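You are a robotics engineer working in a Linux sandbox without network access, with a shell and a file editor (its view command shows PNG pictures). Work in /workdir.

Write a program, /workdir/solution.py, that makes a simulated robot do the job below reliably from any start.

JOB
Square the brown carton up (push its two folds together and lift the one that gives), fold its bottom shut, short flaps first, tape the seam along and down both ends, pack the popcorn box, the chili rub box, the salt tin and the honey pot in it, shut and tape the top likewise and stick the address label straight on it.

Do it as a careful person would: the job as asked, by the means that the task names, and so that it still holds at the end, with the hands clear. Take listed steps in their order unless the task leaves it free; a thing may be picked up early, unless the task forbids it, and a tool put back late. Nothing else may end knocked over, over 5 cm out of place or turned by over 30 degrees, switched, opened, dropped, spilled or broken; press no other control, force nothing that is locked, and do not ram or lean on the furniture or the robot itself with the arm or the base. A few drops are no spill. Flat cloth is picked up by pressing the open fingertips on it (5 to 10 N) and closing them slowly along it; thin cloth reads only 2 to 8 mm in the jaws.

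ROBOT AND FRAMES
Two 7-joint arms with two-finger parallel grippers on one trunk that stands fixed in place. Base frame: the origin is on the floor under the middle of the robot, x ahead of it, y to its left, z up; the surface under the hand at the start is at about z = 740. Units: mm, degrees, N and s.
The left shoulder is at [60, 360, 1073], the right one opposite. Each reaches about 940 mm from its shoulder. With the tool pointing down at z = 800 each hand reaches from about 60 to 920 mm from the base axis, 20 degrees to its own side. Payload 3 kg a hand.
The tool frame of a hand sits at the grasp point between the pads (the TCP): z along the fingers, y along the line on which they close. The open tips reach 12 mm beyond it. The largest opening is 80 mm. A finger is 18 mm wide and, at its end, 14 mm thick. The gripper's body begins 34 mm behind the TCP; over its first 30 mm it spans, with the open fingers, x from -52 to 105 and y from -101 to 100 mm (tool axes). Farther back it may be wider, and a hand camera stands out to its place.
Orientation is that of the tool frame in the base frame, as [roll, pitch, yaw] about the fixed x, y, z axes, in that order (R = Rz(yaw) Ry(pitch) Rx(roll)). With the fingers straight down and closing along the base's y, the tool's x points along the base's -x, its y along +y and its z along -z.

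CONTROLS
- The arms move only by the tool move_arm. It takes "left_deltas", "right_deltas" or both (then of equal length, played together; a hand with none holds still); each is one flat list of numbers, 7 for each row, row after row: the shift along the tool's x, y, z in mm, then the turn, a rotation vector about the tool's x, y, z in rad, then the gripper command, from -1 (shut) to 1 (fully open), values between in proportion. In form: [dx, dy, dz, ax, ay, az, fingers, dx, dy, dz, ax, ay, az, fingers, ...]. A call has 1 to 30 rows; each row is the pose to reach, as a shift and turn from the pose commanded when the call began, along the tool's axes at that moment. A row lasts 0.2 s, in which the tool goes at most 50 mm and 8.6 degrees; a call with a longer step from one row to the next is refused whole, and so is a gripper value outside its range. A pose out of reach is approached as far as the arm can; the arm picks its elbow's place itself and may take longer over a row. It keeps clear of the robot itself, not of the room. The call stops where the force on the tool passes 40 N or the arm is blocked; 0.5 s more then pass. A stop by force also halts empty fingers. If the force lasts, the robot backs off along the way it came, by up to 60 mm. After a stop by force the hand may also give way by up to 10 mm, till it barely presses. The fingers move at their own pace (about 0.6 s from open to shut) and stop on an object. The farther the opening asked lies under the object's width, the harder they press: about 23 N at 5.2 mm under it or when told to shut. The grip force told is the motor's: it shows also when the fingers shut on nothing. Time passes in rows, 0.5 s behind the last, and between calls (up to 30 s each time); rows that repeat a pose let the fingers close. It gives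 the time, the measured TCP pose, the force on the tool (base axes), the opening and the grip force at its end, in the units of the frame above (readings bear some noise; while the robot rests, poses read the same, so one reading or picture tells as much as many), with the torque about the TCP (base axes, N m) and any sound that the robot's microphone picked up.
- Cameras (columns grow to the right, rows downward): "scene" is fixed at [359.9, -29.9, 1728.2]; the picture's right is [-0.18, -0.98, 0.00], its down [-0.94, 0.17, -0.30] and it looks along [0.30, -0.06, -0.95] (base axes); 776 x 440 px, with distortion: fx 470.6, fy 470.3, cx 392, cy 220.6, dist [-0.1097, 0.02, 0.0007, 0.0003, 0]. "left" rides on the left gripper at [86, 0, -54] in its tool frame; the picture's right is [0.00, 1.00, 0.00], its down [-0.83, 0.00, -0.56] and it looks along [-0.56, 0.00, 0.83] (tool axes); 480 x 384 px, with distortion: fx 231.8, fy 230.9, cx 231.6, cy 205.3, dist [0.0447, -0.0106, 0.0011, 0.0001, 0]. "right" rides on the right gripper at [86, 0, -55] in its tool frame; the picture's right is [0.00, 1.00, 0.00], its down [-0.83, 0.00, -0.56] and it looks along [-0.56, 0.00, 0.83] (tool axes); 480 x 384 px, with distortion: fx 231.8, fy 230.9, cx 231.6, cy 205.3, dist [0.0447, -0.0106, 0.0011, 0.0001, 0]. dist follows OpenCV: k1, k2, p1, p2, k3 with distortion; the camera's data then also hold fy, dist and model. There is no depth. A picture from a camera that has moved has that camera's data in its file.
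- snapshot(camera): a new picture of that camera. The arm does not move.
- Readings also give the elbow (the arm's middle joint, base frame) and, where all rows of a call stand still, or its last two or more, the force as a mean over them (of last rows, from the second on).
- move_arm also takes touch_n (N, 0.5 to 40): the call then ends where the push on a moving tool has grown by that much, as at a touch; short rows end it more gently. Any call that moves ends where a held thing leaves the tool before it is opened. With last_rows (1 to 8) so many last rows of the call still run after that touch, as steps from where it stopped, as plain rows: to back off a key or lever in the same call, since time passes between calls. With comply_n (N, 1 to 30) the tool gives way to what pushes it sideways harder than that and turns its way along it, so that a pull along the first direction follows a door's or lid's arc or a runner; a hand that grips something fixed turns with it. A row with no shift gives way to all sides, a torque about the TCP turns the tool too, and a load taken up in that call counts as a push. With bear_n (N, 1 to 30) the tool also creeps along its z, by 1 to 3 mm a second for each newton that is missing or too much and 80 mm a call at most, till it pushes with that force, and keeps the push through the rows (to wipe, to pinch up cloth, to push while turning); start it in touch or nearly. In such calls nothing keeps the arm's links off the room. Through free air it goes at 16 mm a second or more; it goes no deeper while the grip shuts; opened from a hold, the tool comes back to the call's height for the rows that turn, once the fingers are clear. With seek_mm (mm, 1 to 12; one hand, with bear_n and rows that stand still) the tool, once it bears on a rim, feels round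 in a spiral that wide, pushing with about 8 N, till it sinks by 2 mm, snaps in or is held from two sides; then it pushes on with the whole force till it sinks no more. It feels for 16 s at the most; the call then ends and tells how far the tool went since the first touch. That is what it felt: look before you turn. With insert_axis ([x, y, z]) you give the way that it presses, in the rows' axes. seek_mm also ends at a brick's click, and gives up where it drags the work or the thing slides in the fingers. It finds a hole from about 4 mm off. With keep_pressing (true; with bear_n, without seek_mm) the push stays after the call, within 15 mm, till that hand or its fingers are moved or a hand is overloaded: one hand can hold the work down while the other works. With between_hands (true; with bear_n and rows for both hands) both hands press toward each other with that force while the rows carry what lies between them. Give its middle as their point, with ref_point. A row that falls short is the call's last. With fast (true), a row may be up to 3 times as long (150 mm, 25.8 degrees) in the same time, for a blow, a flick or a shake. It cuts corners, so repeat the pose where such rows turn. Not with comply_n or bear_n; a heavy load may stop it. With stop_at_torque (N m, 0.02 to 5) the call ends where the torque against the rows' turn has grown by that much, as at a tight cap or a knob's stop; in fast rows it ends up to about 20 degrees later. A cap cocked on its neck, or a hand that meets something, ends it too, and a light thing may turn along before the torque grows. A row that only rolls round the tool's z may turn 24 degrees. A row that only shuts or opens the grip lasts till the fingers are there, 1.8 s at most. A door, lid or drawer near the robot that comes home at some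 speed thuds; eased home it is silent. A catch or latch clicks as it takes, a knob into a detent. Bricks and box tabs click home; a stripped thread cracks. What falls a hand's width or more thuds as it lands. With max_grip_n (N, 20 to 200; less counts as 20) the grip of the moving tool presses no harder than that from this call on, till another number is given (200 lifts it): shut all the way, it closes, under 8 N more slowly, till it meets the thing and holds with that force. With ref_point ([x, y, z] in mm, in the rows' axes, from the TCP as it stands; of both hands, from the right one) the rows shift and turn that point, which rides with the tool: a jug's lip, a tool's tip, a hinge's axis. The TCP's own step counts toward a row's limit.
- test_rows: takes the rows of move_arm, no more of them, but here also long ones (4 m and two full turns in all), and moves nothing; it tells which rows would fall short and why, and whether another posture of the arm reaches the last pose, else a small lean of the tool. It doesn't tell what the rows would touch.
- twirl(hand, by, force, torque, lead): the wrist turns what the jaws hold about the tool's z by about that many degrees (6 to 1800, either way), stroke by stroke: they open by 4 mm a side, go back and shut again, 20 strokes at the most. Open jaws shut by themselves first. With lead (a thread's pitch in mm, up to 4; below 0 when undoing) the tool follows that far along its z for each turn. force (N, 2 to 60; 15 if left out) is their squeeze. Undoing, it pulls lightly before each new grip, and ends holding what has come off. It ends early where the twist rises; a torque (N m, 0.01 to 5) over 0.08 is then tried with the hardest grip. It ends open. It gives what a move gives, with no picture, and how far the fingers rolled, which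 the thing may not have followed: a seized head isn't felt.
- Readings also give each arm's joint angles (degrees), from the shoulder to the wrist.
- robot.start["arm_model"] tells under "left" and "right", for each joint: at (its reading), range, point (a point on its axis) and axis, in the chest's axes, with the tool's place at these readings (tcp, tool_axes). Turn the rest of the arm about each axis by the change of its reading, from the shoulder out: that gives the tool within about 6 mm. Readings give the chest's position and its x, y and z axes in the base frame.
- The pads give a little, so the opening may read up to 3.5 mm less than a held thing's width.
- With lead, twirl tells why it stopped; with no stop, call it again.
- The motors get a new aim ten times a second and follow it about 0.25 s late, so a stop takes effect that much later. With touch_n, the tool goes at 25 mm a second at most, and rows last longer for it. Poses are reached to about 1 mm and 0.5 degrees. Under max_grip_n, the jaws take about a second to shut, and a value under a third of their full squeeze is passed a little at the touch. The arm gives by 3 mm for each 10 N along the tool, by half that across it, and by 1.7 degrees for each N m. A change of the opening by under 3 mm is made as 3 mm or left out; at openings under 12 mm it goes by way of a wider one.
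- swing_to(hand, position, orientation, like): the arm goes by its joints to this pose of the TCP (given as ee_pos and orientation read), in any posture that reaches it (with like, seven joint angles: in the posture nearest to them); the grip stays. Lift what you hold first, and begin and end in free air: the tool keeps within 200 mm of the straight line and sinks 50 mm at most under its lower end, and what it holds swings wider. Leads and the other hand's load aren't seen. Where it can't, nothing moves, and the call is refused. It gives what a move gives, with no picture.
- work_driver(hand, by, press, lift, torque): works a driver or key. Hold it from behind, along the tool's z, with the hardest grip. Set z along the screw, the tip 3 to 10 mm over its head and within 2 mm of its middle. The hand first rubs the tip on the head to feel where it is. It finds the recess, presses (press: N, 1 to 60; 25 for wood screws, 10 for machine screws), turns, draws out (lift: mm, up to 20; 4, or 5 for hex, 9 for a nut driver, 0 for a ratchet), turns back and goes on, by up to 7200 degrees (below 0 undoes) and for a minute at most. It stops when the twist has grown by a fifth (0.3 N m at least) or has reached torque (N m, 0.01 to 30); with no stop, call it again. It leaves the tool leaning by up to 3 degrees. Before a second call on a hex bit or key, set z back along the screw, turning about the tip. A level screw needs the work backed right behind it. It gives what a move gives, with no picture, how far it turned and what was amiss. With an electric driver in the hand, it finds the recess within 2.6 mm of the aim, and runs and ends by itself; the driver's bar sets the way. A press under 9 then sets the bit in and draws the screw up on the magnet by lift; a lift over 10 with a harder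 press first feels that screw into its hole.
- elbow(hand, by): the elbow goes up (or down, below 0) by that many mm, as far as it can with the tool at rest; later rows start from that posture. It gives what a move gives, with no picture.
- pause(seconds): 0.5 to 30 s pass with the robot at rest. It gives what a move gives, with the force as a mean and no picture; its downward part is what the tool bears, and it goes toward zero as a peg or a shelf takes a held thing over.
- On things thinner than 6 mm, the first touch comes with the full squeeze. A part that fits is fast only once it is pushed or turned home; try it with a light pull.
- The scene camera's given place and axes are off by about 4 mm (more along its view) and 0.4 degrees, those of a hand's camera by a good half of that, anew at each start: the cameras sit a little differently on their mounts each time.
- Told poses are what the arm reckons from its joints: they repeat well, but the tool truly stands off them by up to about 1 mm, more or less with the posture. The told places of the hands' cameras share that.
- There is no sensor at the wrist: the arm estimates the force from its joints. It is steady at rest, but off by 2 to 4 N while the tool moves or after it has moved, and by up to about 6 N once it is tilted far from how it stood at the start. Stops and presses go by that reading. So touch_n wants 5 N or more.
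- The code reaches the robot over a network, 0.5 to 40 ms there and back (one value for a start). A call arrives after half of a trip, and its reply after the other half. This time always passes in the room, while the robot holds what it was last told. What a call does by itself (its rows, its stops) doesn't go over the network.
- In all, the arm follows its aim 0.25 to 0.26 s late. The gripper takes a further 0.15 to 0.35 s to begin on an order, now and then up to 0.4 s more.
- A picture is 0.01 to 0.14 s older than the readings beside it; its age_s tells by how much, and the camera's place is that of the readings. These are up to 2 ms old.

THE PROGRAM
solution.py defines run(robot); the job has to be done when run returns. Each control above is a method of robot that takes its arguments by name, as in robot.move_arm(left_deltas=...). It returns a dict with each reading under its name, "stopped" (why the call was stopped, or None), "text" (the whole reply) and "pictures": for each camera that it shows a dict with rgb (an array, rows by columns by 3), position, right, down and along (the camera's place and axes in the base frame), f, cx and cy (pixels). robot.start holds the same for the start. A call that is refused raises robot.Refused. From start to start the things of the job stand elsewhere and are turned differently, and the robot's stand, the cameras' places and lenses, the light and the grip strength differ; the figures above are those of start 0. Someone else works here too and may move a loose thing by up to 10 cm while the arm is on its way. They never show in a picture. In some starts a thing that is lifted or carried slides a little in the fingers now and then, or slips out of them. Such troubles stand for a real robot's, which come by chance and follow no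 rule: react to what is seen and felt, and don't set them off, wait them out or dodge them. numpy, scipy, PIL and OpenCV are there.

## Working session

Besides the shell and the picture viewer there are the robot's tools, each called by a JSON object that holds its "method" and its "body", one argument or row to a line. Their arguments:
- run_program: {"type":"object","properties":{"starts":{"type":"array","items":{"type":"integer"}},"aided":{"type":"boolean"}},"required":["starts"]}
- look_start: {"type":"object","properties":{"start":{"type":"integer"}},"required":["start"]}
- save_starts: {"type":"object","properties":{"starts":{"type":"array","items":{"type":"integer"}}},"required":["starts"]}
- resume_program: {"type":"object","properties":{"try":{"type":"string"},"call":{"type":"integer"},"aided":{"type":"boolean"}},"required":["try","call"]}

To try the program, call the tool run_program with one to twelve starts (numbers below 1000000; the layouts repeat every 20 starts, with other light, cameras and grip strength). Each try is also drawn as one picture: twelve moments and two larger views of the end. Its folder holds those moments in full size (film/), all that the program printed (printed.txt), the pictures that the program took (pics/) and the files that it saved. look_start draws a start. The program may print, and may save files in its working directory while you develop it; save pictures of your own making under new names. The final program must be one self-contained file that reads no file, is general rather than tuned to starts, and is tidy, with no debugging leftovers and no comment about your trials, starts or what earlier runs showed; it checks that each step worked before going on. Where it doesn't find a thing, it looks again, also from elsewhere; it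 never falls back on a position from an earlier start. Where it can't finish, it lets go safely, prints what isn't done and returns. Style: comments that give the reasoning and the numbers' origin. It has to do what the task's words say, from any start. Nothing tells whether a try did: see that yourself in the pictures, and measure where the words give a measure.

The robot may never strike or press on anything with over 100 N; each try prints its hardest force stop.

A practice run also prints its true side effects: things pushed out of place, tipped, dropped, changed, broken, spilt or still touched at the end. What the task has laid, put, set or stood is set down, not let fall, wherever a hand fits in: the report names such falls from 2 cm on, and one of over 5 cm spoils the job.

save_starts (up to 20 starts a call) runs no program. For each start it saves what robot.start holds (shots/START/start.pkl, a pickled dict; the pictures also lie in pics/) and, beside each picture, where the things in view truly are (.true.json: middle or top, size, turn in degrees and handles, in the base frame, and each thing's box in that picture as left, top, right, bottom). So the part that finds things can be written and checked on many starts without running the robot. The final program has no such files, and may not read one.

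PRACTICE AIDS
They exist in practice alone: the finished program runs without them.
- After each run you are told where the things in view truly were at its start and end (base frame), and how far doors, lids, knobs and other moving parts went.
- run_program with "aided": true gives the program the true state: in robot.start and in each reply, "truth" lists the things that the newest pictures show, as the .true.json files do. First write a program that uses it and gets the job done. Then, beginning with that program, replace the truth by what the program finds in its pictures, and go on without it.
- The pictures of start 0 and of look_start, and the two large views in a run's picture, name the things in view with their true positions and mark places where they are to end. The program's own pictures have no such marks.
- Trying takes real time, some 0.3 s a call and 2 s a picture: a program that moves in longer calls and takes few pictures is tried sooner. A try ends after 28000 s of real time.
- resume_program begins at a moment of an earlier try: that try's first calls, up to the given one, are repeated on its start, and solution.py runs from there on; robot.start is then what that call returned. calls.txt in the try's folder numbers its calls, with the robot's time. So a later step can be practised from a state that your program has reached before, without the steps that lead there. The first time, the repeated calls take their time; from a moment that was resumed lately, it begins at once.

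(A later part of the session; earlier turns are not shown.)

View /workdir/v/m1.png

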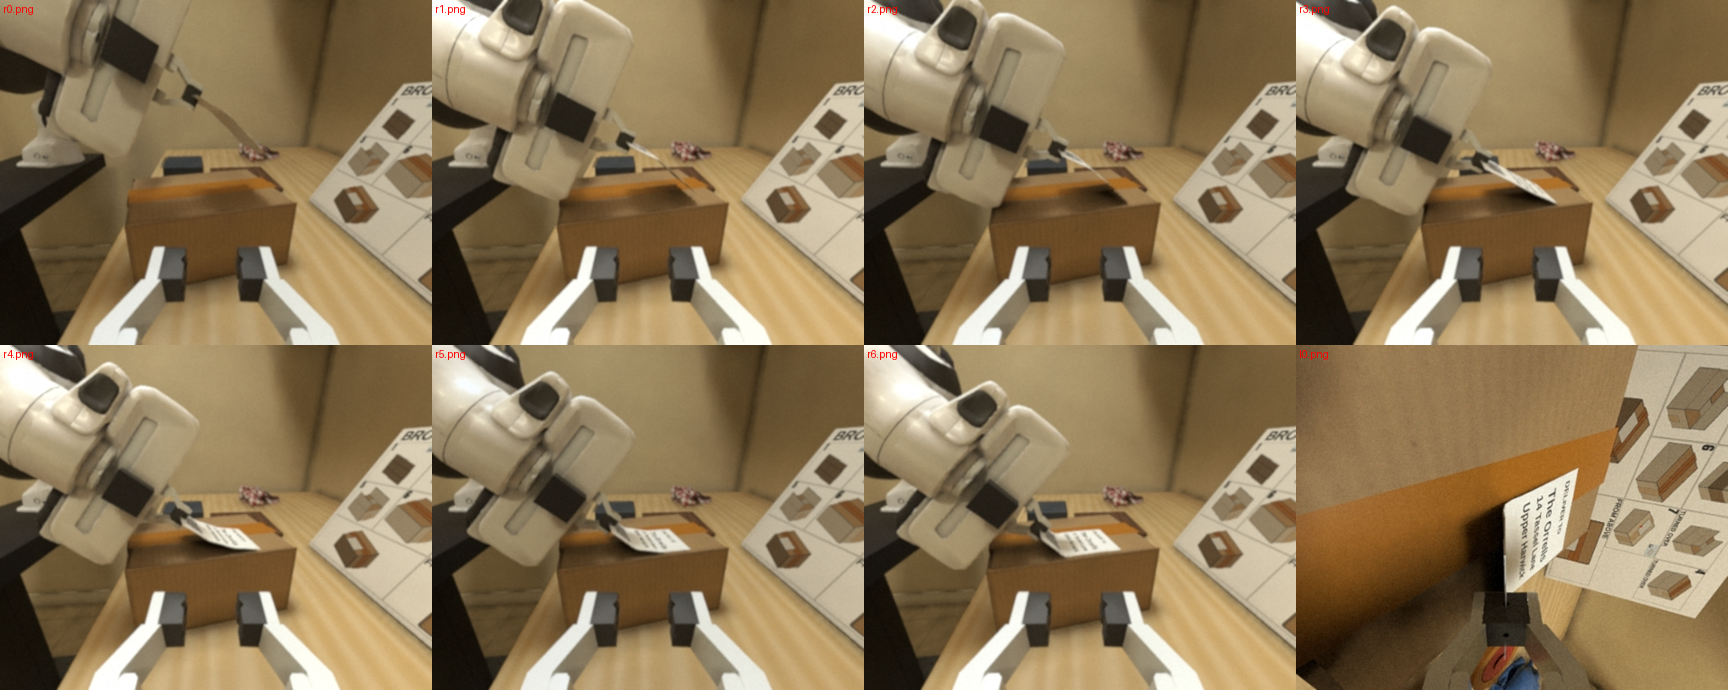

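```bash
cd /workdir; ls
```

```text
__pycache__
kin.py
lib0.py
mont.py
pics
runs
search.py
sheet.py
shots
solution.py
start0
steps.py
t1.py
t_ik.py
t_ik2.py
t_ik3.py
t_tape.py
tab.py
v
vis0.py
```

```bash
cd /workdir; cat lib0.py; echo ------; cat steps.py
```

```text
import numpy as np, json, pickle
from scipy.spatial.transform import Rotation as Rot, Slerp
from PIL import Image
def unit(v):
    v=np.asarray(v,float); return v/np.linalg.norm(v)
def frame(z,x=None,y=None):
    z=unit(z)
    if x is not None:
        x=np.asarray(x,float); x=unit(x-z*(x@z)); y=np.cross(z,x)
    else:
        y=np.asarray(y,float); y=unit(y-z*(y@z)); x=np.cross(y,z)
    return np.column_stack([x,y,z])
DOWN=frame([0,0,-1],x=[-1,0,0])
def rz(a): return Rot.from_euler('z',a,degrees=True).as_matrix()
def rax(ax,a): return Rot.from_rotvec(unit(ax)*np.radians(a)).as_matrix()
class Bot:
    def __init__(s,robot):
        s.r=robot; s.last=robot.start; s.cmd={}; s.g={}
        for h in('left','right'):
            s.cmd[h]=s.meas(h); s.g[h]=s.last[h+'_width']/40-1
            s.g[h]=float(np.clip(s.g[h],-1,1))
    def meas(s,h):
        return np.array(s.last[h+'_ee_pos'],float),Rot.from_euler('xyz',s.last[h+'_orientation'],degrees=True).as_matrix()
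    def line(s,a,b,n):
        sl=Slerp([0,1],Rot.from_matrix([a[1],b[1]]))
        return [(a[0]+(b[0]-a[0])*t,sl(t).as_matrix()) for t in np.linspace(0,1,n+1)[1:]]
    def steps(s,a,b,v,w):
        return max(1,int(np.ceil(max(np.linalg.norm(b[0]-a[0])/v,np.degrees(Rot.from_matrix(a[1].T@b[1]).magnitude())/w))))
    def play(s,paths,grip=None,**kw):
        n=max(len(p) for p in paths.values())
        import kin
        Q={h:np.array(s.last[h+'_joint angles']) for h in('left','right')}; w=(999,0,0,0)
        for k in list(range(0,n,2))+[n-1]:
            for h,P in paths.items(): Q[h],_=kin.ik(h,*P[min(k,len(P)-1)],Q[h],it=4)
            w=min(w,kin.clear(Q['left'],Q['right'])+(k,))
        if w[0]<20: print(f'CLEAR {w[0]:.0f} L{w[1]} R{w[2]} row {w[3]}/{n}')
        for k in range(0,n,30):
            args={}
            for h,P in paths.items():
                P=P+[P[-1]]*(n-len(P)); p0,R0=s.cmd[h]; rows=[]
                if grip and h in grip: s.g[h]=grip[h]
                for p,R in P[k:k+30]:
                    rows+=list(R0.T@(p-p0))+list(Rot.from_matrix(R0.T@R).as_rotvec())+[s.g[h]]
                args[h+'_deltas']=[float(x) for x in rows]; s.cmd[h]=P[k:k+30][-1]
            s.last=s.r.move_arm(**args,**kw)
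            short=[l for l in s.last['text'].split('\n') if 'out of reach' in l]
            if short and not s.last['stopped']: s.last['stopped']=short[0]
            if s.last['stopped']:
                print('STOP',s.last['stopped'][:150])
                for h in paths: s.cmd[h]=s.meas(h)
                break
        return s.last
    def go(s,left=None,right=None,v=45,w=8,grip=None,**kw):
        T={h:(np.array(t[0],float),t[1]) for h,t in(('left',left),('right',right)) if t is not None}
        n=max(s.steps(s.cmd[h],t,v,w) for h,t in T.items())
        return s.play({h:s.line(s.cmd[h],t,n) for h,t in T.items()},grip,**kw)
    def snap(s,cam,name=None):
        r=s.r.snapshot(camera=cam); p=r['pictures'][cam]
        if name:
            Image.fromarray(p['rgb']).save(name+'.png'); pickle.dump((p,r.get('truth')),open(name+'.pkl','wb'))
        return r
    def lookpose(s,eye,at,up):
        """tool pose that puts the camera at eye looking at at; picture's down ~ up arg"""
        al=unit(np.array(at,float)-eye); dn=np.array(up,float); dn=unit(dn-al*(dn@al)); rt=np.cross(dn,al)
        Ct=np.column_stack([[0,1,0],[-0.8269,0,-0.5624],[-0.5624,0,0.8269]])
        R=np.column_stack([rt,dn,al])@Ct.T
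        R=Rot.from_matrix(R).as_matrix()
        return np.array(eye,float)-R@np.array([86,0,-55.]),R
def _grip(s,h,g,n=4,**kw):
    return s.play({h:[s.cmd[h]]*n},{h:g},**kw)
Bot.grip=_grip
def st(r,h): return f"{h[0]} p={r[h+'_ee_pos']} o={r[h+'_orientation']} F={r[h+'_force']} T={r[h+'_ft_torque']} w={r[h+'_width']}"
def tr(r,keys=None):
    out=[]
    for t in r.get('truth') or []:
        n=t['name'].replace('brown carton','C')
        if keys and not any(k in n for k in keys): continue
        out.append(f"{n}:{t['now']:.1f}" if 'now' in t else f"{n}@{t.get('centre',t.get('top'))} y{t.get('yaw')} t{t.get('tilt')}")
    return '; '.join(out)
Z=np.array([0,0,1.])
def cs(a): return np.cos(np.radians(a))
def sn(a): return np.sin(np.radians(a))
def hd(a): return np.array([cs(a),sn(a),0.])
def at(point,R,feat): return np.asarray(point,float)-R@np.asarray(feat,float),R
def rep(b,tag,keys=('left wall',),name=None,cam='scene'):
    r=b.snap(cam,name); T={t['name']:t for t in r['truth']}; b.T=T
    c=T.get('brown carton',{}); i=T.get('brown carton inside',{})
    print(tag,'L',b.last['left_force'],'R',b.last['right_force'],c.get('centre'),c.get('yaw'),c.get('tilt'),tr(r,keys) if keys else "")
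    return T
def _via(s,keys,n=3,grip=None,**kw):
    """keys: dict hand-> list of poses; equal length"""
    P={h:[] for h in keys}; cur={h:s.cmd[h] for h in keys}
    for i in range(len(next(iter(keys.values())))):
        m=max([n]+[s.steps(cur[h],keys[h][i],45,8) for h in keys])
        for h in keys: P[h]+=s.line(cur[h],keys[h][i],m); cur[h]=keys[h][i]
    return s.play(P,grip,**kw)
Bot.via=_via
def squeeze_pose(c,n_out,half,m,lean=40):
    """hand on wall at c+n_out*half; m = in-wall direction the tool points along"""
    R=frame(cs(lean)*m-sn(lean)*n_out,x=n_out); return at(c+n_out*half,R,[-9,0,12])
def ang(T): return {k.replace('brown carton ','').replace(' flap','').replace('bottom','b').replace('top','t'):round(v['now']) for k,v in T.items() if 'now' in v}
def q(b): return 'qL',[round(x) for x in b.last['left_joint angles']],'qR',[round(x) for x in b.last['right_joint angles']]
def theta(T):
    for k in('left wall','right wall'):
        if 'brown carton '+k in T: return T['brown carton '+k]['now']
    return 180-T['brown carton back wall']['now']
X=np.array([1.,0,0]);Y=np.array([0,1.,0])
def box(T):
    """centre, yaw of u, from any visible walls (standing carton)"""
    if 'brown carton' in T:
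        f=T['brown carton']; yaw=f['yaw']; th=theta(T); c=np.array(f['centre'])
        w=[T[k] for k in('brown carton left wall','brown carton right wall','brown carton back wall') if k in T][0]
        s=np.sign(np.cross(hd(yaw),np.array(w['centre'])-c)[2]); return c+77*hd(yaw+s*th),yaw
    W=[np.array(T['brown carton '+k]['centre']) for k in('left wall','right wall') if 'brown carton '+k in T]
    d=W[1]-W[0]; return (W[0]+W[1])/2,np.degrees(np.arctan2(d[1],d[0]))
ROLLER=np.array([-180.5,-32.5,0])
def gun(P,d,psi):
    Xg=-cs(psi)*Z-sn(psi)*d; Yg=-cs(psi)*d+sn(psi)*Z
    R=np.column_stack([-Xg,Yg,np.cross(-Xg,Yg)]); return at(P,R,ROLLER)
def flip_poses(c,n,half,cams,lean,turn,sgn=1,zc=0):
    """hands on the walls c+-n*half; cams[h]=+1: camera down at start"""
    out={}; Q=rax(n,sgn*turn)
    for h,s in(('left',1),('right',-1)):
        o=s*n; R=frame(-o*sn(lean)-Z*cs(lean),x=cams[h]*(o*cs(lean)-Z*sn(lean))); e=-9*cams[h]*np.sign(cs(lean)+1e-9)
        out[h]=at(c+o*half+Q@(Z*(zc+9*np.sign(cs(lean)+1e-9))),Q@R,[e,0,12])
    return out
def _swing(s,h,pose,like=None):
    kw={} if like is None else {'like':[float(x) for x in like]}
    s.last=s.r.swing_to(hand=h,position=[float(x) for x in pose[0]],orientation=[float(x) for x in Rot.from_matrix(pose[1]).as_euler('xyz',degrees=True)],**kw); s.cmd[h]=s.meas(h)
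    if s.last['stopped']: print('STOP',s.last['stopped'])
Bot.swing=_swing
------
from lib0 import *
def park(b):
    b.go(left=([550,250,1100],DOWN),right=([610,-577,900],DOWN)); b.go(right=([610,-577,769],DOWN),v=25); b.grip("right",-1,6); b.go(right=([610,-577,780],DOWN),v=25); b.go(right=([590,-720,780],DOWN),v=25); b.go(right=([590,-720,769],DOWN),v=10); b.grip("right",1,5); b.go(right=([590,-720,900],DOWN))
def drag(b,A1,yaw1):
    T=rep(b,'start'); c=np.array(T['brown carton']['centre']); yaw=T['brown carton']['yaw']; c[2]=740
    R=rz(yaw+90)@DOWN; p=c+hd(yaw)*75
    b.go(right=(p+Z*60,R),grip={'right':1})
    b.go(right=(p+Z*20,R),v=8)
    p=A1+hd(yaw1)*185; R=rz(yaw1+90)@DOWN
    b.go(right=(p+Z*20,R),v=6,w=1.5); b.go(right=(p+Z*120,R))
def square(b):
    T=rep(b,'dragged'); c=np.array(T['brown carton']['centre']); yaw=T['brown carton']['yaw']; c[2]=740
    u=hd(yaw); A=c-110*u
    def L(du,lean=0,h=0,th=10):
        du+=min(0,70*cs(th)/sn(th)-26.5)
        R=frame(sn(lean)*u-cs(lean)*Z,x=-u); return at(A+u*(du-1)+Z*(1.5+18*sn(lean)+h),R,[-9,0,12])
    def R1(th,du,h=0):
        return at(A+u*(221+150*cs(th)+du)+Z*(2+150*(sn(th)-sn(2))+h),frame(-Z,x=-u),[9,0,12])
    def R2(th,du,lean=12,h=0):
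        R=frame(-sn(lean)*u-cs(lean)*Z,y=-u)
        top=7+150*sn(th); low=top-80*sn(lean)
        return at(A+u*(221+150*cs(th)+du+min(10,max(0,-(top-low)*cs(th)/sn(th))))+Z*(low+h),R,[0,-40,12])
    b.go(left=L(-15,h=120),right=R1(2,15,120),grip={'left':0.25,'right':0.25})
    b.go(left=L(-15),right=R1(2,15),v=25)
    F=lambda: (np.array(b.last['right_force'])-b.last['left_force'])@u/2
    f0=F(); e0=2
    for i in range(12):
        e0+=2; b.go(left=L(e0),right=R1(2,-e0),v=5); print(e0,round(F()-f0,1),end='; ')
        if F()-f0>25: break
    ths=[5,10,20,30,40,47]; e=np.array([15,14,9,5,3,2])*e0/15
    b.via({'left':[L(x) for x in e],'right':[R1(t,-x,-3) for t,x in zip(ths,e)]}); rep(b,'open')
    b.via({'left':[L(0)]*4,'right':[R1(30,0),R1(15,4),R1(10,20),R1(10,20,70)]},2); rep(b,'rel')
    b.go(left=L(0,15),right=R2(12,15,h=50),grip={'right':1}); b.go(right=R2(12,15),v=15)
    ts=np.linspace(12,92,22)
    b.via({'left':[L(2,15,0,t) for t in ts],'right':[R2(t,-2,12,1) for t in ts]},1)
    b.go(right=R2(92,-2,12,-8),v=2); rep(b,'press')
    b.go(left=L(-15,15,10,92),v=8); b.go(left=L(-60,15,120,92)); b.go(left=L(-200,15,250,92))
    b.via({'right':[R2(t,-2,12,-8) for t in np.linspace(92,130,14)]},1); rep(b,'max')
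    b.via({'right':[R2(t,0,12,h) for t,h in((125,-6),(115,-6),(105,-4),(95,0),(85,6),(75,15))]},2); b.go(right=R2(75,30,12,80)); rep(b,'rel',name='rel')
def stand(b,goal,a=65):
    T=rep(b,'lying'); yaw=T['brown carton']['yaw']; u=hd(yaw); t=hd(yaw+90); th=theta(T)
    s=u*cs(th)+Z*sn(th); c=np.array(T['brown carton']['centre'])+75*s
    edge=c+110*u-125*t
    R0=frame(sn(a)*t-cs(a)*s,x=-t-s); g=edge+t*16
    b.go(right=(g-R0[:,2]*70+Z*40,R0),grip={'right':0}); b.go(right=(g-R0[:,2]*45,R0)); b.go(right=(g,R0),v=12); print(q(b))
    b.grip('right',-1,6); rep(b,'pinched',name='p0'); print(st(b.last,'right'))
    Rend=frame(Z,y=-u); Rs=frame(-t,y=-u)
    ks=[]
    for k in np.linspace(0,1,16)[1:]:
        Q=rax(-u,90*k); Rc=Q@rax(t,0)
        low=75*sn(th)*cs(90*k)+3*cs(90*k)+129*sn(90*k)
        ck=c+(np.array([620,-280,0])-c)*k; ck[2]=740+low+1
        ks.append((ck+Q@(g-c),Q@R0))
    b.via({'right':ks[:8]},1); rep(b,'45',('wall','right b'),name='p1')
    b.via({'right':ks[8:]},1); T=rep(b,'90',name='p2'); print(ang(T),q(b))
    c1=ck; p1,R1=ks[-1]; ks=[]
    for k in np.linspace(0,1,21)[1:]:
        Q=rz((-180-yaw)*k); ks.append((c1+(goal-c1)*[k,k,0]+Q@(p1-c1),Q@R1))
    b.via({'right':ks},1); T=rep(b,'yawed',name='p3'); print(ang(T),q(b))
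def where(b,tag,keys=(),name=None):
    T=rep(b,tag,keys,name=name); c,yaw=box(T); c[2]=0; h=(yaw+60)%180-60; print('   box',c[:2].round(1),h,[(k,v) for k,v in ang(T).items() if k[-2:]==(' t' if T['brown carton'if 'brown carton' in T else 'brown carton back wall']['centre'][2]<830 else ' b')] if not keys else ''); return c,hd(h),hd(h+90),h
def pinch_move(b,goal,h1,zh):
    c,e,n,h=where(b,'pm'); R=frame(-Z,x=-e); p=c-n*77+Z*(zh+60)
    b.go(right=(p+Z*70,R),grip={'right':0}); b.go(right=(p,R),v=15); b.grip('right',-1,5); ks=[]
    for k in np.linspace(0,1,13)[1:]:
        Q=rz((h1-h)*k); ks.append((c+(goal-c)*k+Q@(p-c),Q@R))
    b.via({'right':ks},1); b.grip('right',0,3); p,R=b.cmd['right']; b.go(right=(p+Z*90,R))
def splay(b):
    c,e,n,h=where(b,'sp'); c[2]=847.5
    def P(th,r=55,up=0,lean=20):
        out={}
        for hand,o in(('left',n),('right',-n)):
            R=frame(-Z*cs(lean)-o*sn(lean),x=o); m=-o*cs(th)+Z*sn(th)
            out[hand]=at(c+o*77+r*(o*sn(th)+Z*cs(th))+m*(1.5+9*abs(m@R[:,0]))+Z*up,R,[0,0,12])
        return out
    go=lambda *ks,n=2: b.via({h:[k[h] for k in ks] for h in('left','right')},n)
    b.go(**P(0,up=90),grip={'left':1,'right':1}); print(q(b)); go(P(-22,up=50),P(-22),n=4); go(*[P(t) for t in range(0,124,15)],P(124)); print(q(b))
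    b.r.pause(seconds=8); go(P(110),P(90),P(60,up=10),P(60,up=110)); where(b,'splayed')
def shorts(b,zh):
    c,e,n,h=where(b,'sh'); c[2]=zh
    def P(xi,ze,lean):
        out={}
        for hand,o in(('left',e),('right',-e)):
            R=frame(-o*sn(lean)-cs(lean)*Z,x=n); k=np.sign(R[:,1]@-o); out[hand]=at(c+o*(109-xi)+Z*ze,R,[0,k*40,12])
        return out
    go=lambda *ks,n=2: b.via({h:[k[h] for k in ks] for h in('left','right')},n)
    b.go(**P(-30,110,20),grip={'left':1,'right':1}); print(q(b)); go(P(-30,40,20),n=4)
    go(*[P(*a) for a in((5,38,20),(25,28,20),(32,12,18),(32,0,15),(24,-24,8),(18,-28,6))],n=3); print(q(b)); where(b,'over')
    b.r.pause(seconds=12); go(P(24,-24,8),P(32,0,15),P(32,45,20),P(10,110,20)); where(b,'shorts',name='shorts')
def longs(b,zh,th0):
    c,e,n,h=where(b,'lo'); c[2]=zh
    def P(xi,ze,lean=40): return {hand:at(c+o*(77-xi)+Z*ze,frame(-o*sn(lean)-cs(lean)*Z,x=o),[-9,0,12]) for hand,o in(('left',n),('right',-n))}
    go=lambda *ks,n=2: b.via({h:[k[h] for k in ks] for h in('left','right')},n)
    def E(th,out=0,up=0,lean=20): return {hand:at(c+o*(77+76*sn(th)+1.5+out)+Z*(76*cs(th)+up),frame(-o*sn(lean)-cs(lean)*Z,x=o),[-9,0,-6]) for hand,o in(('left',n),('right',-n))}
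    b.go(**E(th0,18,70),grip={'left':1,'right':1}); print(q(b)); go(E(th0,18),n=5); print(q(b))
    for a,l in((70,20),(55,22),(40,26),(20,32)): go(E(a,lean=l),n=3); where(b,f'{a}')
    go(*[P(*a) for a in((10,55),(28,47),(42,35),(50,24),(52,17),(52,9))],n=3); where(b,'down')
    b.r.pause(seconds=8); go(P(30,40),P(-30,60)); where(b,'longs',name='longs')
def turn(b,zh,h1):
    c,e,n,h=where(b,'turn'); c[2]=zh-10
    def P(h,half,up=0,lean=28): return {hand:at(c+o*half+Z*up,frame(-o*sn(lean)-cs(lean)*Z,x=o),[-9,0,12]) for hand,o in(('left',hd(h+90)),('right',hd(h-90)))}
    go=lambda *ks,n=2: b.via({h:[k[h] for k in ks] for h in('left','right')},n)
    go(P(h,95,40),P(h,95),P(h,77),n=3); go(*[P(a,77) for a in np.linspace(h,h1,9)[1:]]); print(b.last['left_force'],b.last['right_force'],q(b)); go(P(h1,95),P(h1,110,100)); where(b,'turned')
def tape(b,top,gp):
    c,e,n,h=where(b,'tape'); c[2]=top; d=-e
    def L(s,h,lean=20): return at(c+d*s+Z*h,frame(-Z*cs(lean)-d*sn(lean),x=d),[9,0,12])
    def L2(h,lean=30,y=60): return at(c+n*y+Z*h,frame(-Z*cs(lean)-n*sn(lean),x=n),[9,0,12])
    G=lambda s,z,psi: gun(c+d*s+Z*z,d,psi)
    def pr(t): print(t,'R',b.last['right_force'],'L',b.last['left_force'],end='\n')
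    b.go(right=(gp+Z*130,DOWN),left=L(85,130),grip={'right':0.1,'left':1}); b.go(right=(gp,DOWN),v=20); b.grip('right',-1,5); b.go(right=(gp+Z*230,DOWN),v=30)
    b.go(left=L(85,60),v=20); b.go(left=L(85,-8),v=5); where(b,'held')
    b.via({'right':[(np.array([520,-560,1100.]),DOWN),(np.array([520,-450,1150.]),G(0,0,0)[1]),G(-100,130,-10),G(-145,40,-10)]}); b.go(right=G(-135,-55,-10),v=15); pr('free'); print(q(b))
    b.go(right=G(-119,-55,-10),v=3); pr('far'); b.via({'right':[G(-119,z,-10) for z in(-45,-30,-15,-5)]+[G(-122,5,-10),G(-120,14,-10),G(-112,20,-5),G(-104,14,0),G(-104,8,0)]},3); pr('top')
    b.go(right=G(20,8,0),v=6); pr('mid')
    b.go(left=L(85,20),v=6); b.go(left=L(150,100)); p,R=L2(80); b.go(left=(p+n*60+d*60,R)); b.go(left=L2(25)); b.go(left=L2(-8),v=5); pr('L2')
    b.via({'right':[G(*a) for a in((40,8,5),(60,8,10),(80,10,10),(100,11,10),(112,12,15),(122,12,15),(132,6,30),(134,-5,55),(128,-10,62))]},3); print(q(b))
    for a in((118,-10,62),(118,-58,62),(119,-58,50),(120,-58,42),(121,-58,36),(123,-58,30),(123,-63,30),(140,-63,30),(180,-40,30)): b.go(right=G(*a),v=4,w=3); pr(a)
    print(q(b)); b.go(right=G(170,90,10)); p,R=b.cmd['left']; b.go(right=(np.array([520,-500,1150.]),G(0,0,0)[1]),left=(p+Z*120,R))
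    b.go(right=([520,-560,1100],DOWN)); where(b,'taped',name='taped')
```

```bash
cd /workdir; cat kin.py; echo -----; cat vis0.py; echo -----; cat mont.py; for r in 045 049 054; do echo "---- $r"; cat runs/${r}_start14/solution.py; done; ls runs | tr '\n' ' '
```

```text
import numpy as np, pickle
from scipy.spatial.transform import Rotation as Rot
M=pickle.load(open('/workdir/shots/14/start.pkl','rb'))['arm_model']; CH=np.array([0,0,1073.])
for m in M.values():
    for k in('axis','point','at','range','tcp','tool_axes'): m[k]=np.array(m[k],float)
    m['axis']/=np.linalg.norm(m['axis'],axis=1)[:,None]
    m['K']=np.array([[[0,-a[2],a[1]],[a[2],0,-a[0]],[-a[1],a[0],0]] for a in m['axis']]); m['K2']=m['K']@m['K']
I3=np.eye(3)
def fk(h,q,full=False):
    m=M[h]; R=I3; t=np.zeros(3); pts=[]; ax=[]
    a=np.radians(q-m['at']); Rs=I3+np.sin(a)[:,None,None]*m['K']+(1-np.cos(a))[:,None,None]*m['K2']
    for i in range(7):
        p=m['point'][i]; w=R@p+t; pts.append(w); ax.append(R@m['axis'][i])
        R=R@Rs[i]; t=w-R@p
    P=R@m['tcp']+t+CH; Q=R@m['tool_axes'].T
    return (P,Q,np.array(pts)+CH,np.array(ax)) if full else (P,Q)
def rv(R):
    v=np.array([R[2,1]-R[1,2],R[0,2]-R[2,0],R[1,0]-R[0,1]])/2; s=np.linalg.norm(v); c=(np.trace(R)-1)/2
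    return v*(np.arctan2(s,c)/s) if s>1e-9 else v
def ik(h,p,R,q0=None,it=60,k=0.15):
    m=M[h]; lo,hi=m['range'].T; q=np.array(m['at'] if q0 is None else q0,float); mid=(lo+hi)/2; half=(hi-lo)/2
    for i in range(it):
        P,Q,pts,ax=fk(h,q,True); e=np.r_[p-P,200*rv(R@Q.T)]; n=np.linalg.norm(e)
        J=np.vstack([np.cross(ax,P-pts).T,200*ax.T]); Ji=J.T@np.linalg.inv(J@J.T+100*np.eye(6))
        g=-k*((q-mid)/half)**5 if i<it-6 else np.zeros(7)
        dq=Ji@(e*min(1,80/(n+1e-9)))+(np.eye(7)-Ji@J)@g
        q=np.clip(q+np.degrees(dq),lo,hi)
    return q,n
def margin(h,q):
    lo,hi=M[h]['range'].T; return np.minimum(q-lo,hi-q).min()
def _hand():
    S=[]
    for y in(-78,-52,-26,0,26,52,78):
        for z in(-60,-84): S.append([0,y,z,31])
    for y in(-47,47): S+= [[0,y,2,12],[0,y,-18,15]]
    S+=[[-38,0,-58,18],[-38,0,-76,18],[92,0,-67,24],[66,0,-80,12],[45,0,-95,14]]
    S+=[[0,0,z,r] for z,r in((-125,48),(-160,50),(-200,50),(-245,50))]
    return np.array(S,float)
HAND=_hand()
def spheres(h,q):
    P,Q,pts,ax=fk(h,q,True); S=[np.c_[P+HAND[:,:3]@Q.T,HAND[:,3]]]
    sh,el=pts[1],pts[3]
    a5=ax[4]; n=np.cross(ax[4],ax[5]); t=((pts[5]-pts[4])@np.cross(ax[5],n))/(a5@np.cross(ax[5],n)); wr=pts[4]+t*a5
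    for a,b,r in((sh,el,70),(el,wr+(el-wr)*.45,60)):
        S.append(np.c_[np.linspace(a,b,9),np.full(9,r)])
    S.append(np.c_[[wr-ax[5]*70,wr-ax[5]*35,wr,wr-ax[5]*75+(el-wr)*.2],[50,50,50,35]])
    return np.vstack(S)
def clear(ql,qr):
    A,B=spheres('left',ql),spheres('right',qr); D=np.linalg.norm(A[:,None,:3]-B[None,:,:3],axis=2)-A[:,None,3]-B[None,:,3]
    i,j=np.unravel_index(D.argmin(),D.shape); return D[i,j],i,j
from scipy.spatial.transform import Slerp
def sim(h,poses,q,step=30):
    q=np.array(q,float); a=fk(h,q); out=[]
    for b in poses:
        n=int(max(1,np.linalg.norm(b[0]-a[0])/step,np.degrees(np.linalg.norm(rv(b[1]@a[1].T)))/6)); sl=Slerp([0,1],Rot.from_matrix([a[1],b[1]])); w=999; E=0; q4=999
        for t in np.linspace(0,1,n+1)[1:]:
            q,e=ik(h,a[0]+(b[0]-a[0])*t,sl(t).as_matrix(),q,it=8); w=min(w,margin(h,q)); E=max(E,e); q4=min(q4,q[3])
        out.append(f'm{w:.0f} e{E:.0f} q4>{q4:.0f} {np.round(q).astype(int).tolist()}'); a=b
    return out
def follow(h,poses,q,k=0.05):
    """small-step tracking; returns list of (worst margin or -error, q) per pose"""
    q=np.array(q,float); a=fk(h,q); out=[]
    for b in poses:
        n=int(max(1,np.linalg.norm(b[0]-a[0])/25,np.degrees(Rot.from_matrix(b[1]@a[1].T).magnitude())/5)); sl=Slerp([0,1],Rot.from_matrix([a[1],b[1]])); w=999
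        for t in np.linspace(0,1,n+1)[1:]:
            p=a[0]+(b[0]-a[0])*t; R=sl(t).as_matrix(); q,e=step(h,p,R,q,k); w=min(w,margin(h,q) if e<3 else -e)
        out.append((w,q)); a=b
    return out
def step(h,p,R,q,k):
    m=M[h]; lo,hi=m['range'].T; mid=(lo+hi)/2; half=(hi-lo)/2
    for i in range(8):
        P,Q,pts,ax=fk(h,q,True); e=np.r_[p-P,200*rv(R@Q.T)]; n=np.linalg.norm(e)
        if i>1 and n<0.5: break
        J=np.vstack([np.cross(ax,P-pts).T,200*ax.T]); Ji=J.T@np.linalg.inv(J@J.T+200*np.eye(6))
        g=-k*((q-mid)/half)**5*(i<2)
        dq=Ji@e+(np.eye(7)-Ji@J)@g; dq*=min(1,0.15/np.abs(dq).max())
        q=np.clip(q+np.degrees(dq),lo,hi)
    return q,n
def options(h,p,R,n=30,seed=0):
    rng=np.random.default_rng(seed); lo,hi=M[h]['range'].T; out=[]
    for i in range(n):
        q=lo+(hi-lo)*(0.15+0.7*rng.random(7))
        for j in range(14): q,e=step(h,p,R,q,0.3)
        q,e=step(h,p,R,q,0)
        if e<1 and all(np.abs(q-o).max()>25 for o in out): out.append(q)
    return sorted(out,key=lambda q:-margin(h,q))
-----
import numpy as np, cv2, pickle, json
from PIL import Image
def project(p,P):
    P=np.asarray(P,float); d=P-np.asarray(p['position']); z=d@np.asarray(p['along']); x=d@np.asarray(p['right'])/z; y=d@np.asarray(p['down'])/z
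    k1,k2,p1,p2,k3=p['dist']; r=x*x+y*y; k=1+r*(k1+r*(k2+r*k3))
    u=x*k+2*p1*x*y+p2*(r+2*x*x); v=y*k+p1*(r+2*y*y)+2*p2*x*y
    out=np.stack([p['f']*u+p['cx'],p['fy']*v+p['cy']],-1); out[(z<=0)|(r>2.5)]=-1000
    return out
def ray(p,uv):
    K=np.array([[p['f'],0,p['cx']],[0,p['fy'],p['cy']],[0,0,1]])
    q=cv2.undistortPoints(np.asarray(uv,float).reshape(-1,1,2),K,np.asarray(p['dist'],float)).reshape(-1,2)
    return q[:,:1]*p['right']+q[:,1:]*p['down']+p['along']
def ortho(p,o,a,b,na,nb,s=1.0,grid=0):
    """image col along a, row along b, origin o at top-left, s mm per px"""
    i,j=np.meshgrid(np.arange(int(na/s)),np.arange(int(nb/s)))
    P=np.asarray(o,float)+i[...,None]*s*np.asarray(a,float)+j[...,None]*s*np.asarray(b,float)
    uv=project(p,P).astype(np.float32)
    im=cv2.remap(p['rgb'],uv[...,0],uv[...,1],cv2.INTER_CUBIC)
    if grid:
        for g in range(0,int(na),grid):
            for h in range(0,int(nb),grid):
                cv2.circle(im,(int(g/s),int(h/s)),1,(0,255,255),-1)
    return im
def loadpic(png):
    p=json.load(open(png[:-4]+'.json')); p={k:(np.array(v) if isinstance(v,list) else v) for k,v in p.items()}; p['rgb']=np.array(Image.open(png).convert('RGB')); return p
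-----
import sys
from PIL import Image, ImageDraw
# usage: mont.py out cols scale files...
out,cols,sc=sys.argv[1],int(sys.argv[2]),float(sys.argv[3]); fs=sys.argv[4:]
ims=[Image.open(f).convert('RGB') for f in fs]
ims=[i.resize((int(i.width*sc),int(i.height*sc)),Image.LANCZOS) for i in ims]
w=max(i.width for i in ims);h=max(i.height for i in ims)
W=Image.new('RGB',(w*cols,h*((len(ims)+cols-1)//cols)))
for k,(i,f) in enumerate(zip(ims,fs)):
    ImageDraw.Draw(i).text((3,3),f.split('/')[-1],fill=(255,0,0)); W.paste(i,((k%cols)*w,(k//cols)*h))
W.save(out)
---- 045
import sys; sys.path.insert(0,'/workdir')
from steps import *
def run(robot):
    b=Bot(robot); b.last=robot.pause(seconds=0.5); b.g={'left':1,'right':1}
    T=rep(b,'s'); c,yaw=box(T); n=hd(yaw+90); cams={'left':1,'right':1}
    P=lambda c,half,l,t=0: flip_poses(c,n,half,cams,l,t,1,-25)
    b.go(**P(c,95,75),v=30,grip=b.g); print(q(b))
    F=lambda:(np.array(b.last['left_force'])-b.last['right_force'])@n/2
    b.go(**P(c,85,75),v=5); f0=F()
    for half in(79,77,75,73,71):
        b.go(**P(c,half,75),v=2); print(half,round(F()-f0,1),end='; ')
        if F()-f0>13: break
    H=lambda l: half
    g=np.array([620,-340,869.])
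    def run(keys,tag):
        K=[P(c_,H(l),l,t) for c_,l,t in keys]; b.via({h:[k[h] for k in K] for h in cams},1); rep(b,tag+f' F={F()-f0:.1f}',(),name=tag)
    run([(c+(g-c)*k+Z*90*min(1,2*k),75+15*max(0,2*k-1),0) for k in np.linspace(0,1,11)[1:]],'up')
    run([(g+Z*90,90,t) for t in np.linspace(0,90,14)[1:]],'t90')
    run([(g+Z*90,90,t) for t in np.linspace(90,180,14)[1:]],'t180')
    run([(g+Z*(90-70*k),90+15*k,180) for k in np.linspace(0,1,6)[1:]],'lean')
    run([(g+Z*z,105,180) for z in np.linspace(20,-66,6)[1:]],'low')
    for z in(-72,-76): run([(g+Z*z,105,180)],f'z{z}')
    b.go(**P(g-Z*76,100,105,180),v=4); T=rep(b,'rel',name='rel'); print(ang(T),q(b))
---- 049
import sys; sys.path.insert(0,'/workdir')
from steps import *
def run(robot):
    b=Bot(robot); b.last=robot.pause(seconds=0.5); b.g={'left':1,'right':1}; n=Y
    b.go(**{h:(b.cmd[h][0]+s*n*30+Z*80,b.cmd[h][1]) for h,s in(('left',1),('right',-1))})
    b.go(left=([560,100,1020],DOWN),right=([600,-520,1020],DOWN))
    pinch_move(b,np.array([600,-240,0.]),55,847.5); b.go(right=([680,-420,1020],rz(90)@DOWN)); splay(b)
    b.go(right=([600,-560,1050],rz(60)@DOWN),left=([560,0,1020],rz(-90)@DOWN)); print(q(b))
    L=lambda f,l: frame(-Z*cs(l)+f*sn(l),x=f)
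    for name,H,off,l0,l1,t,z0 in(('popcorn box',38,-8,12,20,37,747),('chili rub box',32,15,18,20,9,747),('salt tin',40,0,16,16,44,785),('honey pot',46,0,12,12,-10,779)):
        b.go(left=([620,100,980],L(X,15))); c,e,n,h=where(b,name,(name,)); f=-n; T=b.T
        if name not in T: T={t['name']:t for t in b.snap('left')['truth']}
        o=T[name]; g=hd(o['yaw']+90); R=L(g,l0); p=np.array(o['centre'])+g*off; p[2]=752+H-4
        b.go(left=(p+Z*70,R),grip={'left':1}); b.go(left=(p,R),v=12); b.grip('left',-1,5)
        b.go(left=([p[0]-40,p[1],990],R)); R=L(f,l1); e=c+f*t
        b.go(left=(e+Z*990,R)); b.go(left=(e+Z*(z0+H+8),R),v=15); print(st(b.last,'left'),q(b)[1])
        b.go(left=(e+Z*(z0+H-6),R),v=2,touch_n=6); print(st(b.last,'left')); b.grip('left',1,4); b.go(left=(e+Z*990,R),v=20); b.snap('left','b'+name[:2])
    b.go(left=([620,100,980],L(X,15))); where(b,'end',('box','tin','pot'),name='end')
---- 054
import sys; sys.path.insert(0,'/workdir')
from steps import *
def run(robot):
    b=Bot(robot); b.last=robot.pause(seconds=0.5); b.g={'left':1,'right':1}
    c,e,n,h=where(b,'s'); T=b.T; l=T['address label']; f=hd(l['yaw']+90); end=np.array(l['centre'])-57*f
    def P(o,f,a,z,tau): return at(o+f*a+Z*z,frame(f*cs(tau)-Z*sn(tau),x=np.cross(Z,f)),[0,0,12])
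    b.go(left=([520,150,1050],DOWN),right=([600,-500,1050],DOWN),grip={'left':-0.2,'right':-0.4}); b.swing('left',P(end,f,-20,140,28),[50,23,0,142,-125,50,75]); print(q(b))
    c[2]=849.5; o=c-n*36
    b.go(right=b.lookpose(np.array([600,-540,980.]),o+Z*20,[0,0,-1]))
    b.go(left=P(end,f,-30,50,28)); b.go(left=P(end,f,-22,18,28),v=15); b.go(left=P(end,f,13,4,28),v=6); print(q(b))
    b.grip('left',-1,5); print(st(b.last,'left'))
    b.via({'left':[P(end,f,a,z,28) for a,z in((15,15),(20,35),(26,60),(28,90),(28,150))]},4); rep(b,'up',('label',))
    b.go(left=P(o,e,-14,130,28)); rep(b,'over',('label',)); b.snap('right','r0'); print(q(b))
    for i,(a,z,t) in enumerate(((-14,78,28),(-14,68,28),(-26,54,32),(-34,40,38),(-39,30,42),(-41,22,45))):
        b.go(left=P(o,e,a,z,t),v=4); rep(b,f'{z}',('address',)); b.snap('right',f'r{i+1}')
    print(q(b)); b.snap('left','l0')
002_start1 003_start14 004_start14 005_start14 006_start14 007_start14 008_start14 009_start14 010_start14 011_start14 012_start14 013_start14 014_start14 015_start14 016_start14 017_start14 018_start14 019_start14 020_start14 021_start14 022_start14 023_start14 024_start14 025_start14 026_start14 027_start14 028_start14 029_start14 030_start14 031_start14 032_start14 033_start14 034_start14 035_start14 036_start14 037_start14 038_start14 039_start14 040_start14 041_start14 042_start14 043_start14 044_start14 045_start14 046_start14 047_start14 048_start14 049_start14 050_start14 051_start14 052_start14 053_start14 054_start14 
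```

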